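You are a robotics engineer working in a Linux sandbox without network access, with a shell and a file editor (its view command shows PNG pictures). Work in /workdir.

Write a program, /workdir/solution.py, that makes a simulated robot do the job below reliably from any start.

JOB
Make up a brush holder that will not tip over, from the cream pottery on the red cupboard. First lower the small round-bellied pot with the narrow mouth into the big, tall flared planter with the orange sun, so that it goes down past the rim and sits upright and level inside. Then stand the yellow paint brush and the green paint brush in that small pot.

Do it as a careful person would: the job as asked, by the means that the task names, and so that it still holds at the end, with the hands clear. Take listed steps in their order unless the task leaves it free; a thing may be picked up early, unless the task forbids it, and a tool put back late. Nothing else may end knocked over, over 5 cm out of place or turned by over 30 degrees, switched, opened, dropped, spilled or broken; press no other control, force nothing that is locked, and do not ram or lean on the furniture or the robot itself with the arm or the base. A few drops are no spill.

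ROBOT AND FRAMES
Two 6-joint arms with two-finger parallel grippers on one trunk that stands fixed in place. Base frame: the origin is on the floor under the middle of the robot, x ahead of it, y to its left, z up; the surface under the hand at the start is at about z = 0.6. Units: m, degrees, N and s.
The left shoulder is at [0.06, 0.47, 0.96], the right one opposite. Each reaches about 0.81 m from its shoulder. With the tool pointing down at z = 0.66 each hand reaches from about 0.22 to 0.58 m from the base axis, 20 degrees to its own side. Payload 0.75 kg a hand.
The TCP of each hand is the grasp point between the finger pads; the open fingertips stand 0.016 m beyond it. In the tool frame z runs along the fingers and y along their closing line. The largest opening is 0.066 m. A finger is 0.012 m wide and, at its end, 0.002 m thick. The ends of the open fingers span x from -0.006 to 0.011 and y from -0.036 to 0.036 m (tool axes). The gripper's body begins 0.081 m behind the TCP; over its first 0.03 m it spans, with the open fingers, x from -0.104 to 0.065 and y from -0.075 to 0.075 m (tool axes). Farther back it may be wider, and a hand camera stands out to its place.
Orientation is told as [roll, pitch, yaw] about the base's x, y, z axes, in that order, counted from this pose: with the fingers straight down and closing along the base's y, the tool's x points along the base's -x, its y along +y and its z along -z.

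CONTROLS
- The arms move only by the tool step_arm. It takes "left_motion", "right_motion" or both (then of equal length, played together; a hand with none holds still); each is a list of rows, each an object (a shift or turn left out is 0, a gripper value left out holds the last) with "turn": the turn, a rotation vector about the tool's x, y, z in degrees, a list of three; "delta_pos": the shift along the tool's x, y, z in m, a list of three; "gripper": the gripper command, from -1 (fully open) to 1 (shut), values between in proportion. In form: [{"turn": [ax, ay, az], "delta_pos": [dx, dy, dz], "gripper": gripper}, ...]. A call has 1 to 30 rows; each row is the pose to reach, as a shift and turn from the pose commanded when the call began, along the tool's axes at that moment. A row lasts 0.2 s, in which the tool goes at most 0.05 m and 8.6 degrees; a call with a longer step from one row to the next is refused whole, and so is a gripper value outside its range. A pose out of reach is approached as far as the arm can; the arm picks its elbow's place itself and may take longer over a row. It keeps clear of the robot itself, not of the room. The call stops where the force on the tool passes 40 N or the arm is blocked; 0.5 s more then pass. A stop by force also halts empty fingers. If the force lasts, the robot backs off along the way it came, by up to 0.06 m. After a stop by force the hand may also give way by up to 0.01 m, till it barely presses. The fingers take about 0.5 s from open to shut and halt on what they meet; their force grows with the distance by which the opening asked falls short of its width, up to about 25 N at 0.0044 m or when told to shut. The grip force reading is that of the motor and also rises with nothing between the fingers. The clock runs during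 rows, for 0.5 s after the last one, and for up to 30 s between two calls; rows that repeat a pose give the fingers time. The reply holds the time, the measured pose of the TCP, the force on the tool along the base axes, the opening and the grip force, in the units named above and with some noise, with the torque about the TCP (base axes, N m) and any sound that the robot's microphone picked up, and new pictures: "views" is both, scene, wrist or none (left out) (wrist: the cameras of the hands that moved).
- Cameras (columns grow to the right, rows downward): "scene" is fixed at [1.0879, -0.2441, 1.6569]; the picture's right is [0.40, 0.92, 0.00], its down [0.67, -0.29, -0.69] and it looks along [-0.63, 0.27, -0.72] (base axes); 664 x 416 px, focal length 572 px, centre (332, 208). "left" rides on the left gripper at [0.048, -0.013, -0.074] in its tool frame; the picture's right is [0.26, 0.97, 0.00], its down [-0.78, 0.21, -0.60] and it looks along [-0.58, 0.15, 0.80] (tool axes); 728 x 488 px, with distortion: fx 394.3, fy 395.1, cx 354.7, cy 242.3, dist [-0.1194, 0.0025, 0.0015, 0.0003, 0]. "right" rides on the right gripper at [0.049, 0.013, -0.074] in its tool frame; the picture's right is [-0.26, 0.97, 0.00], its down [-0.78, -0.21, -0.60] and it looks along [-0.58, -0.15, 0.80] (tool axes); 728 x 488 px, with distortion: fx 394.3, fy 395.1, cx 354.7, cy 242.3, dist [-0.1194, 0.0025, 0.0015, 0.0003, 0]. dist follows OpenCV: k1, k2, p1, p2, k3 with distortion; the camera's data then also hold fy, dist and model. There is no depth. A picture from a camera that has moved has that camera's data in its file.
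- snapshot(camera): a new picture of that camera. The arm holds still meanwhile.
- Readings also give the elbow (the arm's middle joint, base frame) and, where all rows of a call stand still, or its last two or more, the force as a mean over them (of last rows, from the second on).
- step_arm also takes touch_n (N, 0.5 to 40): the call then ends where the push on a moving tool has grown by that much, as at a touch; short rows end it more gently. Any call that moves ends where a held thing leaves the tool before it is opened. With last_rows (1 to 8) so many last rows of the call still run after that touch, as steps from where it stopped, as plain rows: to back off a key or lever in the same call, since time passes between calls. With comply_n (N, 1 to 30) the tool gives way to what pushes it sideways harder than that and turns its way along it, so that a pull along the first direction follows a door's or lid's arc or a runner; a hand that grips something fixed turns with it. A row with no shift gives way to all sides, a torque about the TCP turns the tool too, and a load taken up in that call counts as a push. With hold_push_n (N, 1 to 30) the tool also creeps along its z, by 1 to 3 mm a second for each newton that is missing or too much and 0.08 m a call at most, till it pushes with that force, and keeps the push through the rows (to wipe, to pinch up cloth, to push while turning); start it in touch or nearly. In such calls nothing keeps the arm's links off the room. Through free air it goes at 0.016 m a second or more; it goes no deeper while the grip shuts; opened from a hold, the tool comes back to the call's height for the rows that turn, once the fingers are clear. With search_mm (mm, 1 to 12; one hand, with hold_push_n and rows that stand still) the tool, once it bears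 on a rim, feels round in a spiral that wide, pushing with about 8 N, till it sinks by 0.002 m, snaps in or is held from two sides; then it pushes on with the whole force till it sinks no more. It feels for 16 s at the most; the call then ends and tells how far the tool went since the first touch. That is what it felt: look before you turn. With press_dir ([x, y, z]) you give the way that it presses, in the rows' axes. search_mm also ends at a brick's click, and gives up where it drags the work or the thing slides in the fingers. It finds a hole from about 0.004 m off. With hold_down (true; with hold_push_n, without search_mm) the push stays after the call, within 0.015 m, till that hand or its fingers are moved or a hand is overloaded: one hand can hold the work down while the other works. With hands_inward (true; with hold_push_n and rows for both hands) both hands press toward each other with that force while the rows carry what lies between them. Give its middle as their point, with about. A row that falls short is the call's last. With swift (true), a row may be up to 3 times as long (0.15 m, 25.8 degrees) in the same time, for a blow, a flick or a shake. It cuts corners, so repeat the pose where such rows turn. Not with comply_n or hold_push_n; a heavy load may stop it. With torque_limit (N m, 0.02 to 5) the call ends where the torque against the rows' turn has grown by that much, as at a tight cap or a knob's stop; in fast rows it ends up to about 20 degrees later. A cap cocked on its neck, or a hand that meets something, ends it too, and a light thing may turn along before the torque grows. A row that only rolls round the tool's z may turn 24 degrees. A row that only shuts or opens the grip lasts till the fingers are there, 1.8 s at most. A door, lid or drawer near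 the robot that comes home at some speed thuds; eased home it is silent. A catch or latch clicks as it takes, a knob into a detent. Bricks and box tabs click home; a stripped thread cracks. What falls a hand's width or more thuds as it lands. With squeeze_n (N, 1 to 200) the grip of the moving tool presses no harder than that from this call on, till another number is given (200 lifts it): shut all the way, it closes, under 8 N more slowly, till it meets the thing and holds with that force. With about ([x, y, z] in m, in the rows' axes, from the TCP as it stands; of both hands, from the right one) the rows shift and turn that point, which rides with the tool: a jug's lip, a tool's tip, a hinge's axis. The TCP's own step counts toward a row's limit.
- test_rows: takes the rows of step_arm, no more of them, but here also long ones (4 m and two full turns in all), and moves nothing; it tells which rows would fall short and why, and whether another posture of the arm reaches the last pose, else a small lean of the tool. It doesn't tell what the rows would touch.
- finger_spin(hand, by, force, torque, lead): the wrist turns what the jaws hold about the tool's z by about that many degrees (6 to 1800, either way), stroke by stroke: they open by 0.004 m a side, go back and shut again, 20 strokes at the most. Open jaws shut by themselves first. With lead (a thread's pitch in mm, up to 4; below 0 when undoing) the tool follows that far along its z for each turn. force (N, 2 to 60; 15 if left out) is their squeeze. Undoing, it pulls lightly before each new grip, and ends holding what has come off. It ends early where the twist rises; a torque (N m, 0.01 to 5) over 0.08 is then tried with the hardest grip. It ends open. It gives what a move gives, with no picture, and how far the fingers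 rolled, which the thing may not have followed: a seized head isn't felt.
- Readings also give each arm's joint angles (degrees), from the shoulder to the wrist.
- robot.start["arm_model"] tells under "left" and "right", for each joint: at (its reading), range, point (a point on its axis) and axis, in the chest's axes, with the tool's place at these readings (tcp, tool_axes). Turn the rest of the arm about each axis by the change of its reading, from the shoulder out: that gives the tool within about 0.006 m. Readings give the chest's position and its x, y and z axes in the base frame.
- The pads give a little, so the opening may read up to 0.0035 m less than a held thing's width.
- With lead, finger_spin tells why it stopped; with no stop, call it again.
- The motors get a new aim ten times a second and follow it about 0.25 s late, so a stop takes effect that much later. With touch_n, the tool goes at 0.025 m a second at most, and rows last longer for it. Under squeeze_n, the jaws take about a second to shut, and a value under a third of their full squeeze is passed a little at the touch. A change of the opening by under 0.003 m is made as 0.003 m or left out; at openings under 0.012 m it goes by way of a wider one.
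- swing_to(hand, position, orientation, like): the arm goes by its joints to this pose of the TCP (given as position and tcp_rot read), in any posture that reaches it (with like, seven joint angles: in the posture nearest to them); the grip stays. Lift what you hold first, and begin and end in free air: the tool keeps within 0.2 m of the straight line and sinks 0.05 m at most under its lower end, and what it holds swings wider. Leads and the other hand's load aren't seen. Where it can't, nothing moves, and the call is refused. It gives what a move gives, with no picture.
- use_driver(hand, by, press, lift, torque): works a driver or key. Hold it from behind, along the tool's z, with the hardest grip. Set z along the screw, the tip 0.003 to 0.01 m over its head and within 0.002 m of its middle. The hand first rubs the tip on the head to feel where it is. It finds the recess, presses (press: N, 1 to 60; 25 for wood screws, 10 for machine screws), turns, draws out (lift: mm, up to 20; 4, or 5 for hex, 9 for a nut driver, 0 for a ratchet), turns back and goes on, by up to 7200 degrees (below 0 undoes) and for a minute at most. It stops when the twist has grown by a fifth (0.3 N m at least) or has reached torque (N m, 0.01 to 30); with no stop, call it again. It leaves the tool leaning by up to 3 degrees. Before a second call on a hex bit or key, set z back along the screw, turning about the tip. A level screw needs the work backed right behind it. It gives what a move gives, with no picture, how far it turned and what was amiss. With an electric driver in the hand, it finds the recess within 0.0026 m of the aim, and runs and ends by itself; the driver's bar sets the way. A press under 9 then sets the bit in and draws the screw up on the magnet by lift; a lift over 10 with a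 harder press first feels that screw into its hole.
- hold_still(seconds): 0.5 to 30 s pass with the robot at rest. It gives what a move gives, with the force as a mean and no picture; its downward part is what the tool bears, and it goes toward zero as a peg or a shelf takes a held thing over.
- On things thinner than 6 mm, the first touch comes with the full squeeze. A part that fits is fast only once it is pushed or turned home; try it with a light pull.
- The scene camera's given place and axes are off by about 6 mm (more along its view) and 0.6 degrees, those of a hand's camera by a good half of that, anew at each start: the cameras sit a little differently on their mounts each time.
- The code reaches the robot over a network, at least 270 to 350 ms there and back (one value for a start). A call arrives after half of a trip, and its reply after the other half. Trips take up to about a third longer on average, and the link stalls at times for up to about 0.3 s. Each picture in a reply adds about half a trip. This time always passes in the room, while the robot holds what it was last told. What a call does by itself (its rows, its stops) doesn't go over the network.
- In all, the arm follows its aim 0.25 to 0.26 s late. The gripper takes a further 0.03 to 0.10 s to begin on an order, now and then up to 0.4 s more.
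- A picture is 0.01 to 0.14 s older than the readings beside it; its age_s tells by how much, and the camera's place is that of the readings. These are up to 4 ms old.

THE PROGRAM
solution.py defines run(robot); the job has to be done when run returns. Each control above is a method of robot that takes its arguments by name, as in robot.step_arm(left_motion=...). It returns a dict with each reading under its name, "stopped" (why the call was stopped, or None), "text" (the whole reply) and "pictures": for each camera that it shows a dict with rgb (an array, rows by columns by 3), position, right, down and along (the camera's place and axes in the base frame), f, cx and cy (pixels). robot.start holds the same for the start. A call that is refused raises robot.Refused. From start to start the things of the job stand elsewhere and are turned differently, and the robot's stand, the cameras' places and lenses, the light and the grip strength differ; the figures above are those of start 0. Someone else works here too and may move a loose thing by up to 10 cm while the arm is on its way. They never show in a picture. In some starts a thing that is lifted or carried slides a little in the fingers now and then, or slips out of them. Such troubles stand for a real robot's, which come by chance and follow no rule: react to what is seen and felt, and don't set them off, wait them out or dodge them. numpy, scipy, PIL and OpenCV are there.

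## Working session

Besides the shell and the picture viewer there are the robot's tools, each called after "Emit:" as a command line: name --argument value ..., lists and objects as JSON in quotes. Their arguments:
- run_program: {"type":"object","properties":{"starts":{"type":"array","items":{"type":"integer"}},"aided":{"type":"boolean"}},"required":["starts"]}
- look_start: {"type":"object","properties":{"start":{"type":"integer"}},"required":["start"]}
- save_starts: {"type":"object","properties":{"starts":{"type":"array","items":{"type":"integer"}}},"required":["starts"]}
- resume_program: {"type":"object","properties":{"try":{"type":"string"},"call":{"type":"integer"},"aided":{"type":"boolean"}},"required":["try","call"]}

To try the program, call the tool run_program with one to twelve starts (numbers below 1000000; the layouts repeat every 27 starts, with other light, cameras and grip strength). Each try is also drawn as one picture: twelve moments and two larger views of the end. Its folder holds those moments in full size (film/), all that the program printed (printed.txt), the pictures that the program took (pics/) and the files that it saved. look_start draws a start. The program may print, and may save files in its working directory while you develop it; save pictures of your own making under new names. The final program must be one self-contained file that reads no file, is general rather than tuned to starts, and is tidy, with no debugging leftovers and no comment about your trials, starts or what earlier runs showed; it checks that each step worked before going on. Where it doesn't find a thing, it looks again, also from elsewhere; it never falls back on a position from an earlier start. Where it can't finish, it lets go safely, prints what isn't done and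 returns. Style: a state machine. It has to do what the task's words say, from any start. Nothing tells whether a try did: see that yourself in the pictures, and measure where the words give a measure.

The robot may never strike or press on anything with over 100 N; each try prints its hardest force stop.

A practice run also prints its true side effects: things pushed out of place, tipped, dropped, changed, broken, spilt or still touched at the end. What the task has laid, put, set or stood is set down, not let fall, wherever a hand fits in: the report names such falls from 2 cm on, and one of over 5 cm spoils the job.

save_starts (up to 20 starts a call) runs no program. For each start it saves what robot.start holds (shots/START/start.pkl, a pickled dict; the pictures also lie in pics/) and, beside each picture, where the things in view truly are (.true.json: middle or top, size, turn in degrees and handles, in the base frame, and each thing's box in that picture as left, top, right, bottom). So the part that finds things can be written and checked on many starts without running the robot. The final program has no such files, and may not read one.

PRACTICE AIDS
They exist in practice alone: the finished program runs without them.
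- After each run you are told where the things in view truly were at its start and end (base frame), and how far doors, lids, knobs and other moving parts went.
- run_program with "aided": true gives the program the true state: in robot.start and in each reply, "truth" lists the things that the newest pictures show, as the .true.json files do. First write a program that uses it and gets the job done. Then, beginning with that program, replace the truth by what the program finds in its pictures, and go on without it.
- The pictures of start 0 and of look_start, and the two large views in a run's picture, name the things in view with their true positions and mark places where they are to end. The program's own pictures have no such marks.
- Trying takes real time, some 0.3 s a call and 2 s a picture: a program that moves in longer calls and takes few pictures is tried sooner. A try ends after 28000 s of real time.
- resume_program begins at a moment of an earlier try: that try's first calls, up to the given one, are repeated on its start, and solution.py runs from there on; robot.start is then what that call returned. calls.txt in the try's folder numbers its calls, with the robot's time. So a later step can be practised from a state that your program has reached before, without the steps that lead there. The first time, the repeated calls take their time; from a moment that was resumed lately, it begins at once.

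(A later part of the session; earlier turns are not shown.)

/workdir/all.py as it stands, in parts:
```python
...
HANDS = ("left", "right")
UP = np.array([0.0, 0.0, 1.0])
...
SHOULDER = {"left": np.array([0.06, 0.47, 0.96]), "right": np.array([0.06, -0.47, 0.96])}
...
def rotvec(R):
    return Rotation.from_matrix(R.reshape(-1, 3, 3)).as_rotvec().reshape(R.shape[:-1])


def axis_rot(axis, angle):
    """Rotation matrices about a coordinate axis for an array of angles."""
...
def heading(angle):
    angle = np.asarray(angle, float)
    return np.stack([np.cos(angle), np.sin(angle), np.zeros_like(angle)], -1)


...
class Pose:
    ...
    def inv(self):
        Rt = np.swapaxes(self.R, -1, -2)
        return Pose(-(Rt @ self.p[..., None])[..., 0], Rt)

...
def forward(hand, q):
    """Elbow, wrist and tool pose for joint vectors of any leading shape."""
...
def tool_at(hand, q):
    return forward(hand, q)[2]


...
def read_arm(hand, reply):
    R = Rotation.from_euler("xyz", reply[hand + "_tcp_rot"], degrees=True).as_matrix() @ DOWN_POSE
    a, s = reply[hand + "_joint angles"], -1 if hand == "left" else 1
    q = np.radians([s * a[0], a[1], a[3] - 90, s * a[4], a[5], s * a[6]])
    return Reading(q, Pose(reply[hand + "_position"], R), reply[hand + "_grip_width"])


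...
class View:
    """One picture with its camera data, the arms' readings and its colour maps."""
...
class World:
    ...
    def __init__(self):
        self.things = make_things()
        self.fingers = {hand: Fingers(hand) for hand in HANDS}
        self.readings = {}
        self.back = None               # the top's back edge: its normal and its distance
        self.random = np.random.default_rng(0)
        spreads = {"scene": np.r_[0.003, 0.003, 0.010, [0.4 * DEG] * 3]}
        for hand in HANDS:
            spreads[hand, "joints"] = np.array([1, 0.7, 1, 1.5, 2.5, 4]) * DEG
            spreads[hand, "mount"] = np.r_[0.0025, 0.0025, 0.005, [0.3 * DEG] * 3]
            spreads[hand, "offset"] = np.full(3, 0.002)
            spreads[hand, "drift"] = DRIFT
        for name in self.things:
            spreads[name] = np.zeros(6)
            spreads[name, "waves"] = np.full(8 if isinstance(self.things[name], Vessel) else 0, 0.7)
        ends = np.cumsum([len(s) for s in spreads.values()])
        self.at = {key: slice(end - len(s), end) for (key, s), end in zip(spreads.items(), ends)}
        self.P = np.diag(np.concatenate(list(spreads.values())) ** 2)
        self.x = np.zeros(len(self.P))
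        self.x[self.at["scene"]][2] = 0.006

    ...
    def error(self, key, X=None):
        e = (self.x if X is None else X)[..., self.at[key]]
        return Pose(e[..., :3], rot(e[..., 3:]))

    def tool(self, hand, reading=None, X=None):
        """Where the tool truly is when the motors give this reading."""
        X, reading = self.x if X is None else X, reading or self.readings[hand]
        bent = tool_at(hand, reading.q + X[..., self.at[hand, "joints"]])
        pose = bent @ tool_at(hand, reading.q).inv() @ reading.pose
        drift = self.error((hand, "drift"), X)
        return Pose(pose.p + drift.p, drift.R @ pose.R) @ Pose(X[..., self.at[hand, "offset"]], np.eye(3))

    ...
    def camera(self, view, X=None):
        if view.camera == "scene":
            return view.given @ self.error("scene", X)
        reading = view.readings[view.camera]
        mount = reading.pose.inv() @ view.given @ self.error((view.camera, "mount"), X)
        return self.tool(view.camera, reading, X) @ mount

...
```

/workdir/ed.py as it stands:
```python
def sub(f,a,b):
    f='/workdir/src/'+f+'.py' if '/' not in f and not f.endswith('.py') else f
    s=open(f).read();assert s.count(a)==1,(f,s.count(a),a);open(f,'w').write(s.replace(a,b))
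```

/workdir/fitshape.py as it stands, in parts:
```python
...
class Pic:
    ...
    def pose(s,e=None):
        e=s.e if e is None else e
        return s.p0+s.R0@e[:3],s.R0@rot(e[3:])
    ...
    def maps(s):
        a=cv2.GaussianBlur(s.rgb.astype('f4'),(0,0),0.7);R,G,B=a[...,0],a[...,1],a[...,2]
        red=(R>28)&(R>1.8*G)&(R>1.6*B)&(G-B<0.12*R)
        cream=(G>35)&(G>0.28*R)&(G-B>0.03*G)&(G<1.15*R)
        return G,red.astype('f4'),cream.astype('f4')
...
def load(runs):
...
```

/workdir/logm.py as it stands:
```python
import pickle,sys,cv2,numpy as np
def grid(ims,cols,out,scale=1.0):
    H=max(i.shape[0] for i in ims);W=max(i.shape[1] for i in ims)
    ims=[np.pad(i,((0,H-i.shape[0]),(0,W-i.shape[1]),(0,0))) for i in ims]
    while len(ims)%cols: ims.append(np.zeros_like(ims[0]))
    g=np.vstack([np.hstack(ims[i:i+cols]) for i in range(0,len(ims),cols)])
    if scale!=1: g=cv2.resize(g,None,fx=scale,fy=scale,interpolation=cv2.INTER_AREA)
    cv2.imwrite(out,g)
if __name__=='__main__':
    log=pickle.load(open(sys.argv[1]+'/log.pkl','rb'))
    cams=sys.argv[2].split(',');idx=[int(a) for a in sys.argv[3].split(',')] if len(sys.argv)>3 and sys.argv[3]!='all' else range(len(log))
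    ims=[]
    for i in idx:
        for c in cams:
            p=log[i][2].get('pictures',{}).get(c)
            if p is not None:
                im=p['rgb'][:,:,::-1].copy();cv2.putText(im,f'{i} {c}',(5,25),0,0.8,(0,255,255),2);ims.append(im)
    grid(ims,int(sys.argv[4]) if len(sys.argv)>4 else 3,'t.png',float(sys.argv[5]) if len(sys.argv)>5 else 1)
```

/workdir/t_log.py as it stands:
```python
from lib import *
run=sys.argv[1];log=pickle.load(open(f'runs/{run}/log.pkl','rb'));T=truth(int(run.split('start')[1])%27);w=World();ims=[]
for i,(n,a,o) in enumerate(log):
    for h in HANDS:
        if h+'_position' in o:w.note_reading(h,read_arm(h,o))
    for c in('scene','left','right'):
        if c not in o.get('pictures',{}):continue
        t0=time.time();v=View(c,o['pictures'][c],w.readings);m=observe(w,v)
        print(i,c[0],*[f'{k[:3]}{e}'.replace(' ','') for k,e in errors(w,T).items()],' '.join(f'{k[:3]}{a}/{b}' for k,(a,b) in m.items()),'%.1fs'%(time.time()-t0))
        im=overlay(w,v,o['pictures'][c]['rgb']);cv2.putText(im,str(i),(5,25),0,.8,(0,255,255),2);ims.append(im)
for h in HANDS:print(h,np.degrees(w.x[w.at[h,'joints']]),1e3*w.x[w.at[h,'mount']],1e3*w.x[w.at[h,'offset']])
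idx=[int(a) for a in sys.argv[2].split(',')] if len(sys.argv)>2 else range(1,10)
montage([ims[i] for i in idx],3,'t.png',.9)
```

View /workdir/t.png

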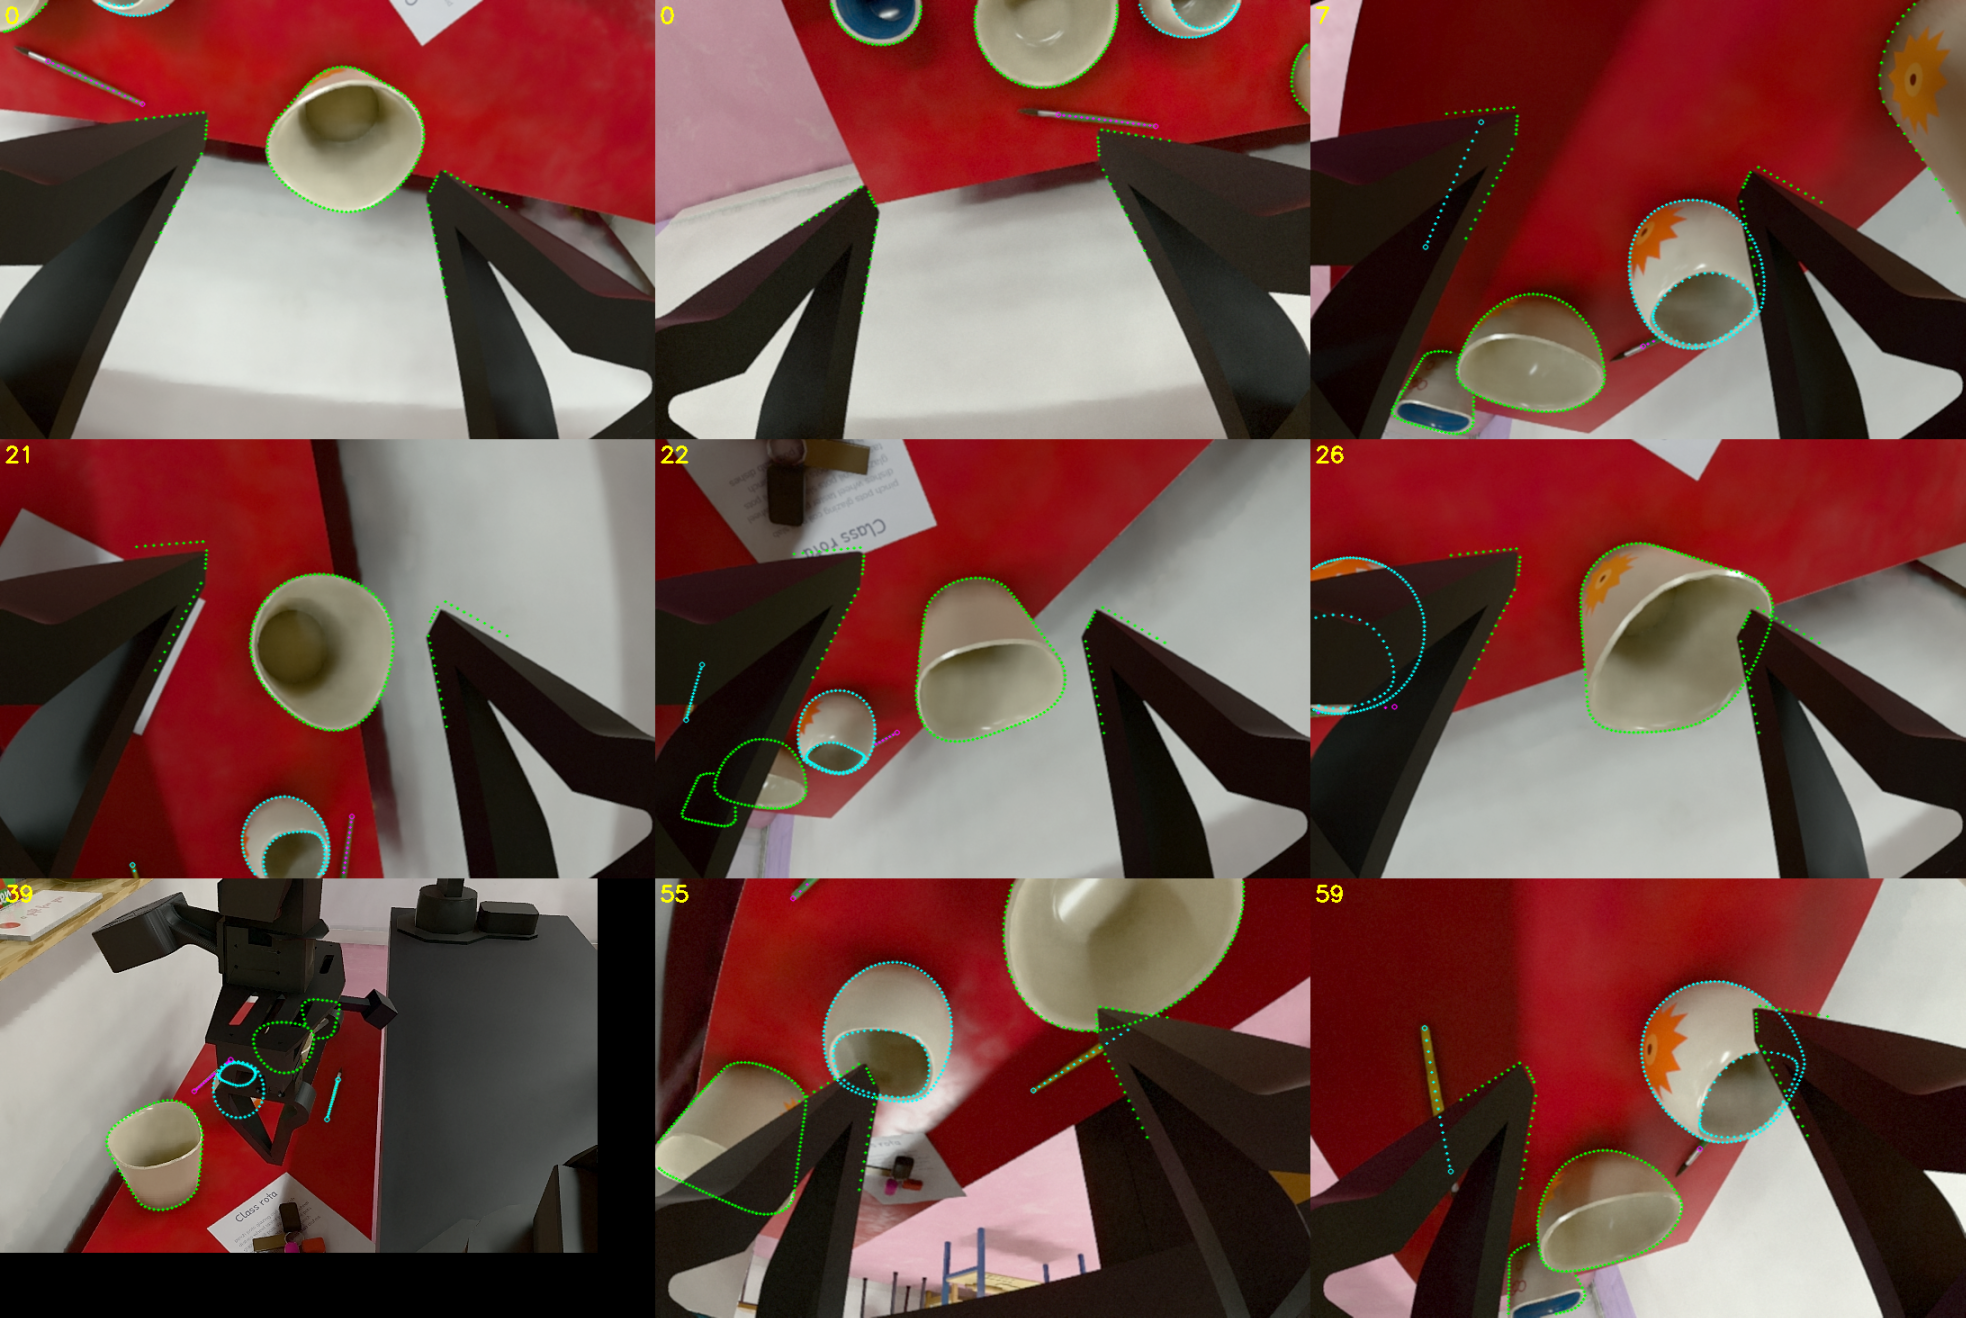

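```bash
cd /workdir; cat > /tmp/m.py <<'EOF'
import sys;sys.path.insert(0,'/workdir')
from lib import *
log=pickle.load(open('runs/004_start7/log.pkl','rb'))
for i,(n,a,o) in enumerate(log):
    if 'left' in o.get('pictures',{}):
        r=read_arm('left',o);v=View('left',o['pictures']['left'],{'left':r});m=r.pose.inv()@v.given
        if i==0:m0=m
        d=m0.inv()@m;e=tool_at('left',r.q).inv()@r.pose
        sh=v.maps['shade'];c=sh[110:150,190];c2=sh[260,465:500]
        print(i,1e3*d.p,np.degrees(rotvec(d.R)),'fk',1e3*e.p,np.degrees(rotvec(e.R)),r.width,110+np.argmin(np.diff(c)),465+np.argmin(np.diff(c2)))
EOF
python3 /tmp/m.py
```

```text
0 [0. 0. 0.] [0. 0. 0.] fk [-0.373  0.003 -0.102] [-0.034 -0.066 -0.098] 0.0659 128 481
2 [ 1.195 -0.051  0.676] [0.015 0.106 0.061] fk [ 0.512 -0.177 -0.197] [ 0.045 -0.027 -0.056] 0.0659 127 481
6 [0.557 0.288 0.682] [-0.031  0.102  0.046] fk [-0.265 -0.043  0.235] [ 0.01  -0.06  -0.107] 0.0659 128 481
7 [-0.353  1.076  1.138] [-0.019  0.061 -0.016] fk [ 0.01  -0.2    0.149] [ 0.01  -0.012  0.064] 0.0659 128 481
11 [0.524 1.53  1.248] [-0.047  0.018 -0.057] fk [-0.057 -0.133  0.092] [ 0.034 -0.059 -0.061] 0.0659 127 481
12 [0.135 0.182 0.656] [-0.026  0.069  0.051] fk [-0.455  0.302  0.316] [ 0.054 -0.001 -0.119] 0.0659 128 481
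16 [ 0.914 -0.306  0.125] [0.01  0.128 0.068] fk [-0.573 -0.197 -0.077] [ 0.029 -0.044 -0.1  ] 0.0659 128 481
17 [0.683 1.081 1.398] [-0.083  0.022 -0.041] fk [ 0.017 -0.087 -0.518] [ 0.034 -0.064 -0.14 ] 0.0659 128 481
21 [0.208 2.429 0.607] [-0.1    0.012  0.014] fk [ 0.219  0.219 -0.329] [-0.089 -0.042 -0.135] 0.0659 128 481
22 [-0.443  0.991  0.683] [-0.     0.038 -0.014] fk [-0.467  0.379 -0.13 ] [-0.   -0.15 -0.11] 0.0659 128 481
26 [-0.547  0.836  0.071] [-0.055  0.009  0.051] fk [0.026 0.301 0.27 ] [-0.044 -0.017 -0.116] 0.0659 128 481
27 [0.027 0.7   1.2  ] [ 0.037 -0.019  0.016] fk [ 0.15   0.473 -0.019] [-0.049 -0.087 -0.152] 0.0659 127 481
31 [0.694 0.142 0.668] [-0.023  0.168  0.059] fk [ 0.027 -0.175  0.225] [ 0.036 -0.069 -0.022] 0.0659 128 481
32 [ 0.597 -0.184  0.499] [0.013 0.104 0.019] fk [-0.072 -0.344 -0.183] [ 0.072 -0.08  -0.022] 0.0659 128 481
36 [0.141 1.216 1.251] [ 0.029  0.027 -0.031] fk [-0.077 -0.075  0.368] [ 0.024 -0.049 -0.059] 0.0659 128 481
```

```bash
cd /workdir; python3 - <<'EOF'
from ed import sub
sub('d_world','''        mount = reading.pose.inv() @ view.given @ self.error((view.camera, "mount"), X)
        return self.tool(view.camera, reading, X) @ mount''','''        mount = self.mounts.setdefault(view.camera, reading.pose.inv() @ view.given)
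        return self.tool(view.camera, reading, X) @ mount @ self.error((view.camera, "mount"), X)''')
sub('d_world','''        self.readings = {}
''','''        self.readings, self.mounts = {}, {}
''')
s=open('t_log.py').read()
s=s.replace("        im=overlay","        if c!='scene':D.append(np.r_[1e3*w.x[w.at[c,'drift']][:3],np.degrees(w.x[w.at[c,'drift']][3:])])\n        im=overlay").replace("ims=[]\n","ims=[];D=[]\n").replace("idx=[","print('drift rms',np.sqrt(np.mean(np.square(D),0)))\nidx=[")
open('t_log.py','w').write(s)
EOF
for r in 004_start7 004_start3 003_start0; do python3 t_log.py $r | tail -4; done; cat /workdir/runs/004_start7/calls.txt | head -5; python3 - <<'EOF'
import pickle
log=pickle.load(open('/workdir/runs/004_start7/log.pkl','rb'))
print(log[2][2]['text'])
EOF
```

```text
77 s pot[59,8] pla[1,-5] bow[-1,-4] cup[-2,-3] yel[1,-2,0] gre[-3,-3,0] pot23/85 pla45/71 bow0/39 cup0/24 yel18/18 gre10/13 0.1s
left [-1.691 -0.171  0.517  1.67  -3.47   2.387] [-0.183  1.235  3.313 -5.574  0.848 -1.98 ] [-0.302 -0.407  0.862]
right [-0.343  0.604 -0.597 -0.465  1.537 -0.613] [-1.904 -2.606  1.729  2.636 -0.922 -3.194] [-0.005 -0.559  1.983]
drift rms [0.864 0.737 0.704 0.142 0.217 0.148]
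64 r pot[-2,-4] pla[-1,-5] bow[-3,-4] cup[-3,-2] yel[0,-3,-1] gre[-4,-3,0] pot38/83 pla105/140 yel0/18 0.3s
left [ 0.273  0.371 -0.178 -2.208 -1.099 -1.049] [  2.562   0.181 -13.461   0.855   9.742 -10.483] [-0.379  0.315  0.22 ]
right [-0.271 -0.026  0.358 -0.027  0.256 -3.496] [-1.131  0.008 -9.437 -3.417 -5.525  1.54 ] [-0.127 -0.014  1.913]
drift rms [0.547 0.566 0.654 0.175 0.16  0.168]
18 r pot[-3,6] pla[-1,5] bow[-2,6] cup[-5,8] yel[1,6,-1] gre[-3,6,0] pot124/139 pla17/47 bow86/86 cup23/59 yel2/2 gre0/17 0.2s
left [ 0.643 -0.042  0.456 -0.233  1.191 -8.191] [-2.196  4.201 -3.013  4.915  3.345 -2.203] [-0.061 -0.081  0.46 ]
right [ 0.691  0.261  0.359 -0.736 -1.353  0.027] [-1.091  0.268  7.429 -0.877 -1.084 -1.316] [-1.032  0.339  1.448]
drift rms [0.33  0.471 1.012 0.126 0.121 0.071]
1 2.7 s step_arm
2 7.6 s step_arm
3 9.5 s step_arm
4 11.1 s step_arm
5 12.8 s step_arm
clock: 7.6
left_position: [0.3134, -0.0586, 0.8321]
left_tcp_rot: [-18.3, 21.6, 70.3]
left_contact_force: [2.0, -2.7, 5.9]
left_mean force: [2.32, -4.54, 5.89]
left_moment: [0.4, 0.12, -0.09]
left_grip_width: 0.0659
left_grip_force: 0.0
left_joint angles: [63.7, 38.3, 0.0, 81.8, 3.7, 32.0, 134.8]
left_elbow: [0.163, 0.261, 1.1591]
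right_position: [0.2576, -0.4376, 0.9993]
right_tcp_rot: [0.1, 0.4, 0.1]
right_contact_force: [10.1, 2.6, 1.5]
right_mean force: [9.9, 2.48, 1.08]
right_moment: [-0.03, -0.27, 0.02]
right_grip_width: 0.0659
right_grip_force: 0.0
right_joint angles: [9.2, -29.1, 0.0, 129.0, 0.2, 80.4, 9.1]
right_elbow: [-0.032, -0.485, 1.2509]
left joints allow a turn about the tool's z of: [310.0, -40.0]
chest position: [-0.0001, 0.0, 0.96]
chest axes: [[1.0, 0.0, 0.0], [0.0, 1.0, 0.0], [0.0, 0.0, 1.0]]
```

```bash
cd /workdir; cat > /tmp/lag.py <<'EOF'
import sys;sys.path.insert(0,'/workdir')
from lib import *
D=[]
for r in ['004_start3','004_start7','004_start4']:
    try: log=pickle.load(open(f'runs/{r}/log.pkl','rb'))
    except Exception as e: print(r,e);continue
    prev={h:(None,read_arm(h,log[0][2]).q) for h in HANDS}
    for n,qc,o in log[1:]:
        if n not in HANDS or o['stopped']:continue
        q=read_arm(n,o).q;dq=q-prev[n][1];prev[n]=(qc,q)
        e,w,T=forward(n,q);out=heading(q[0]);S=SHOULDER[n]
        D.append((r,n,np.degrees(q-qc),np.degrees(dq),[(e-S)@out,(w-S)@out,(T.p-S)@out],q,T))
print(len(D))
for j in range(6):
    for s in(1,-1):
        d=[x for x in D if x[3][j]*s>.4]
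        y=np.array([x[2][j] for x in d]);F=np.array([x[4] for x in d])
        if j==1:A=np.c_[np.ones(len(d)),F]
        elif j==2:A=np.c_[np.ones(len(d)),F[:,1]-F[:,0],F[:,2]-F[:,1]]
        else:
            f=[]
            for x in d:
                q=x[5];T=x[6];Rf=axis_rot(2,q[0])@axis_rot(1,q[1]+q[2]);ax=[UP,0,0,Rf[:,0],(Rf@axis_rot(0,q[3]))[:,1],T.axis][j]
                f.append([np.cross(T.axis,-UP)@ax,np.cross(T.R[:,0],-UP)@ax])
            A=np.c_[np.ones(len(d)),f]
        c=np.linalg.lstsq(A,y,rcond=None)[0];res=y-A@c
        print(j,s,len(d),c,'sd',y.std().round(2),res.std().round(2),[round(float(np.mean([r for r,x in zip(res,d) if x[:2]==k])),2) for k in sorted({x[:2] for x in d})])
EOF
python3 /tmp/lag.py
```

```text
139
0 1 48 [-0.114  0.     0.   ] sd 0.13 0.13 [-0.04, 0.01, 0.06, -0.02]
0 -1 49 [0.144 0.    0.   ] sd 0.17 0.17 [-0.01, 0.11, -0.24, 0.02, -0.09]
1 1 40 [ -1.009 -13.093   9.434  -1.508] sd 0.52 0.48 [-0.34, 0.1, 0.13, -0.0]
1 -1 43 [ 0.161 -0.221  5.556 -2.227] sd 0.45 0.29 [-0.16, 0.27, 0.33, -0.05, 0.03]
2 1 51 [-0.11  -2.151 -0.365] sd 0.36 0.35 [0.13, 0.07, -1.05, -0.07, -0.06]
2 -1 44 [ 1.866 -7.139 -0.667] sd 0.46 0.39 [-0.04, -0.01, -0.19, 0.15]
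3 1 44 [-0.168  1.331 -0.088] sd 0.45 0.36 [-0.1, 0.01, 0.32, -0.24]
3 -1 56 [ 0.009  1.064 -0.014] sd 0.43 0.38 [-0.13, -0.06, 0.22, -0.09]
4 1 46 [ 0.547  1.192 -0.303] sd 0.4 0.29 [0.14, -0.24, 0.12, -0.06]
4 -1 52 [ 0.801  1.146 -0.224] sd 0.37 0.29 [0.08, -0.19, 0.5, 0.01, -0.01]
5 1 55 [-0.007  0.    -1.063] sd 0.59 0.53 [0.18, 0.07, -0.19, -0.05]
5 -1 52 [ 0.27   0.    -0.532] sd 0.42 0.41 [0.2, -0.2, -0.67, 0.05, -0.0]
```

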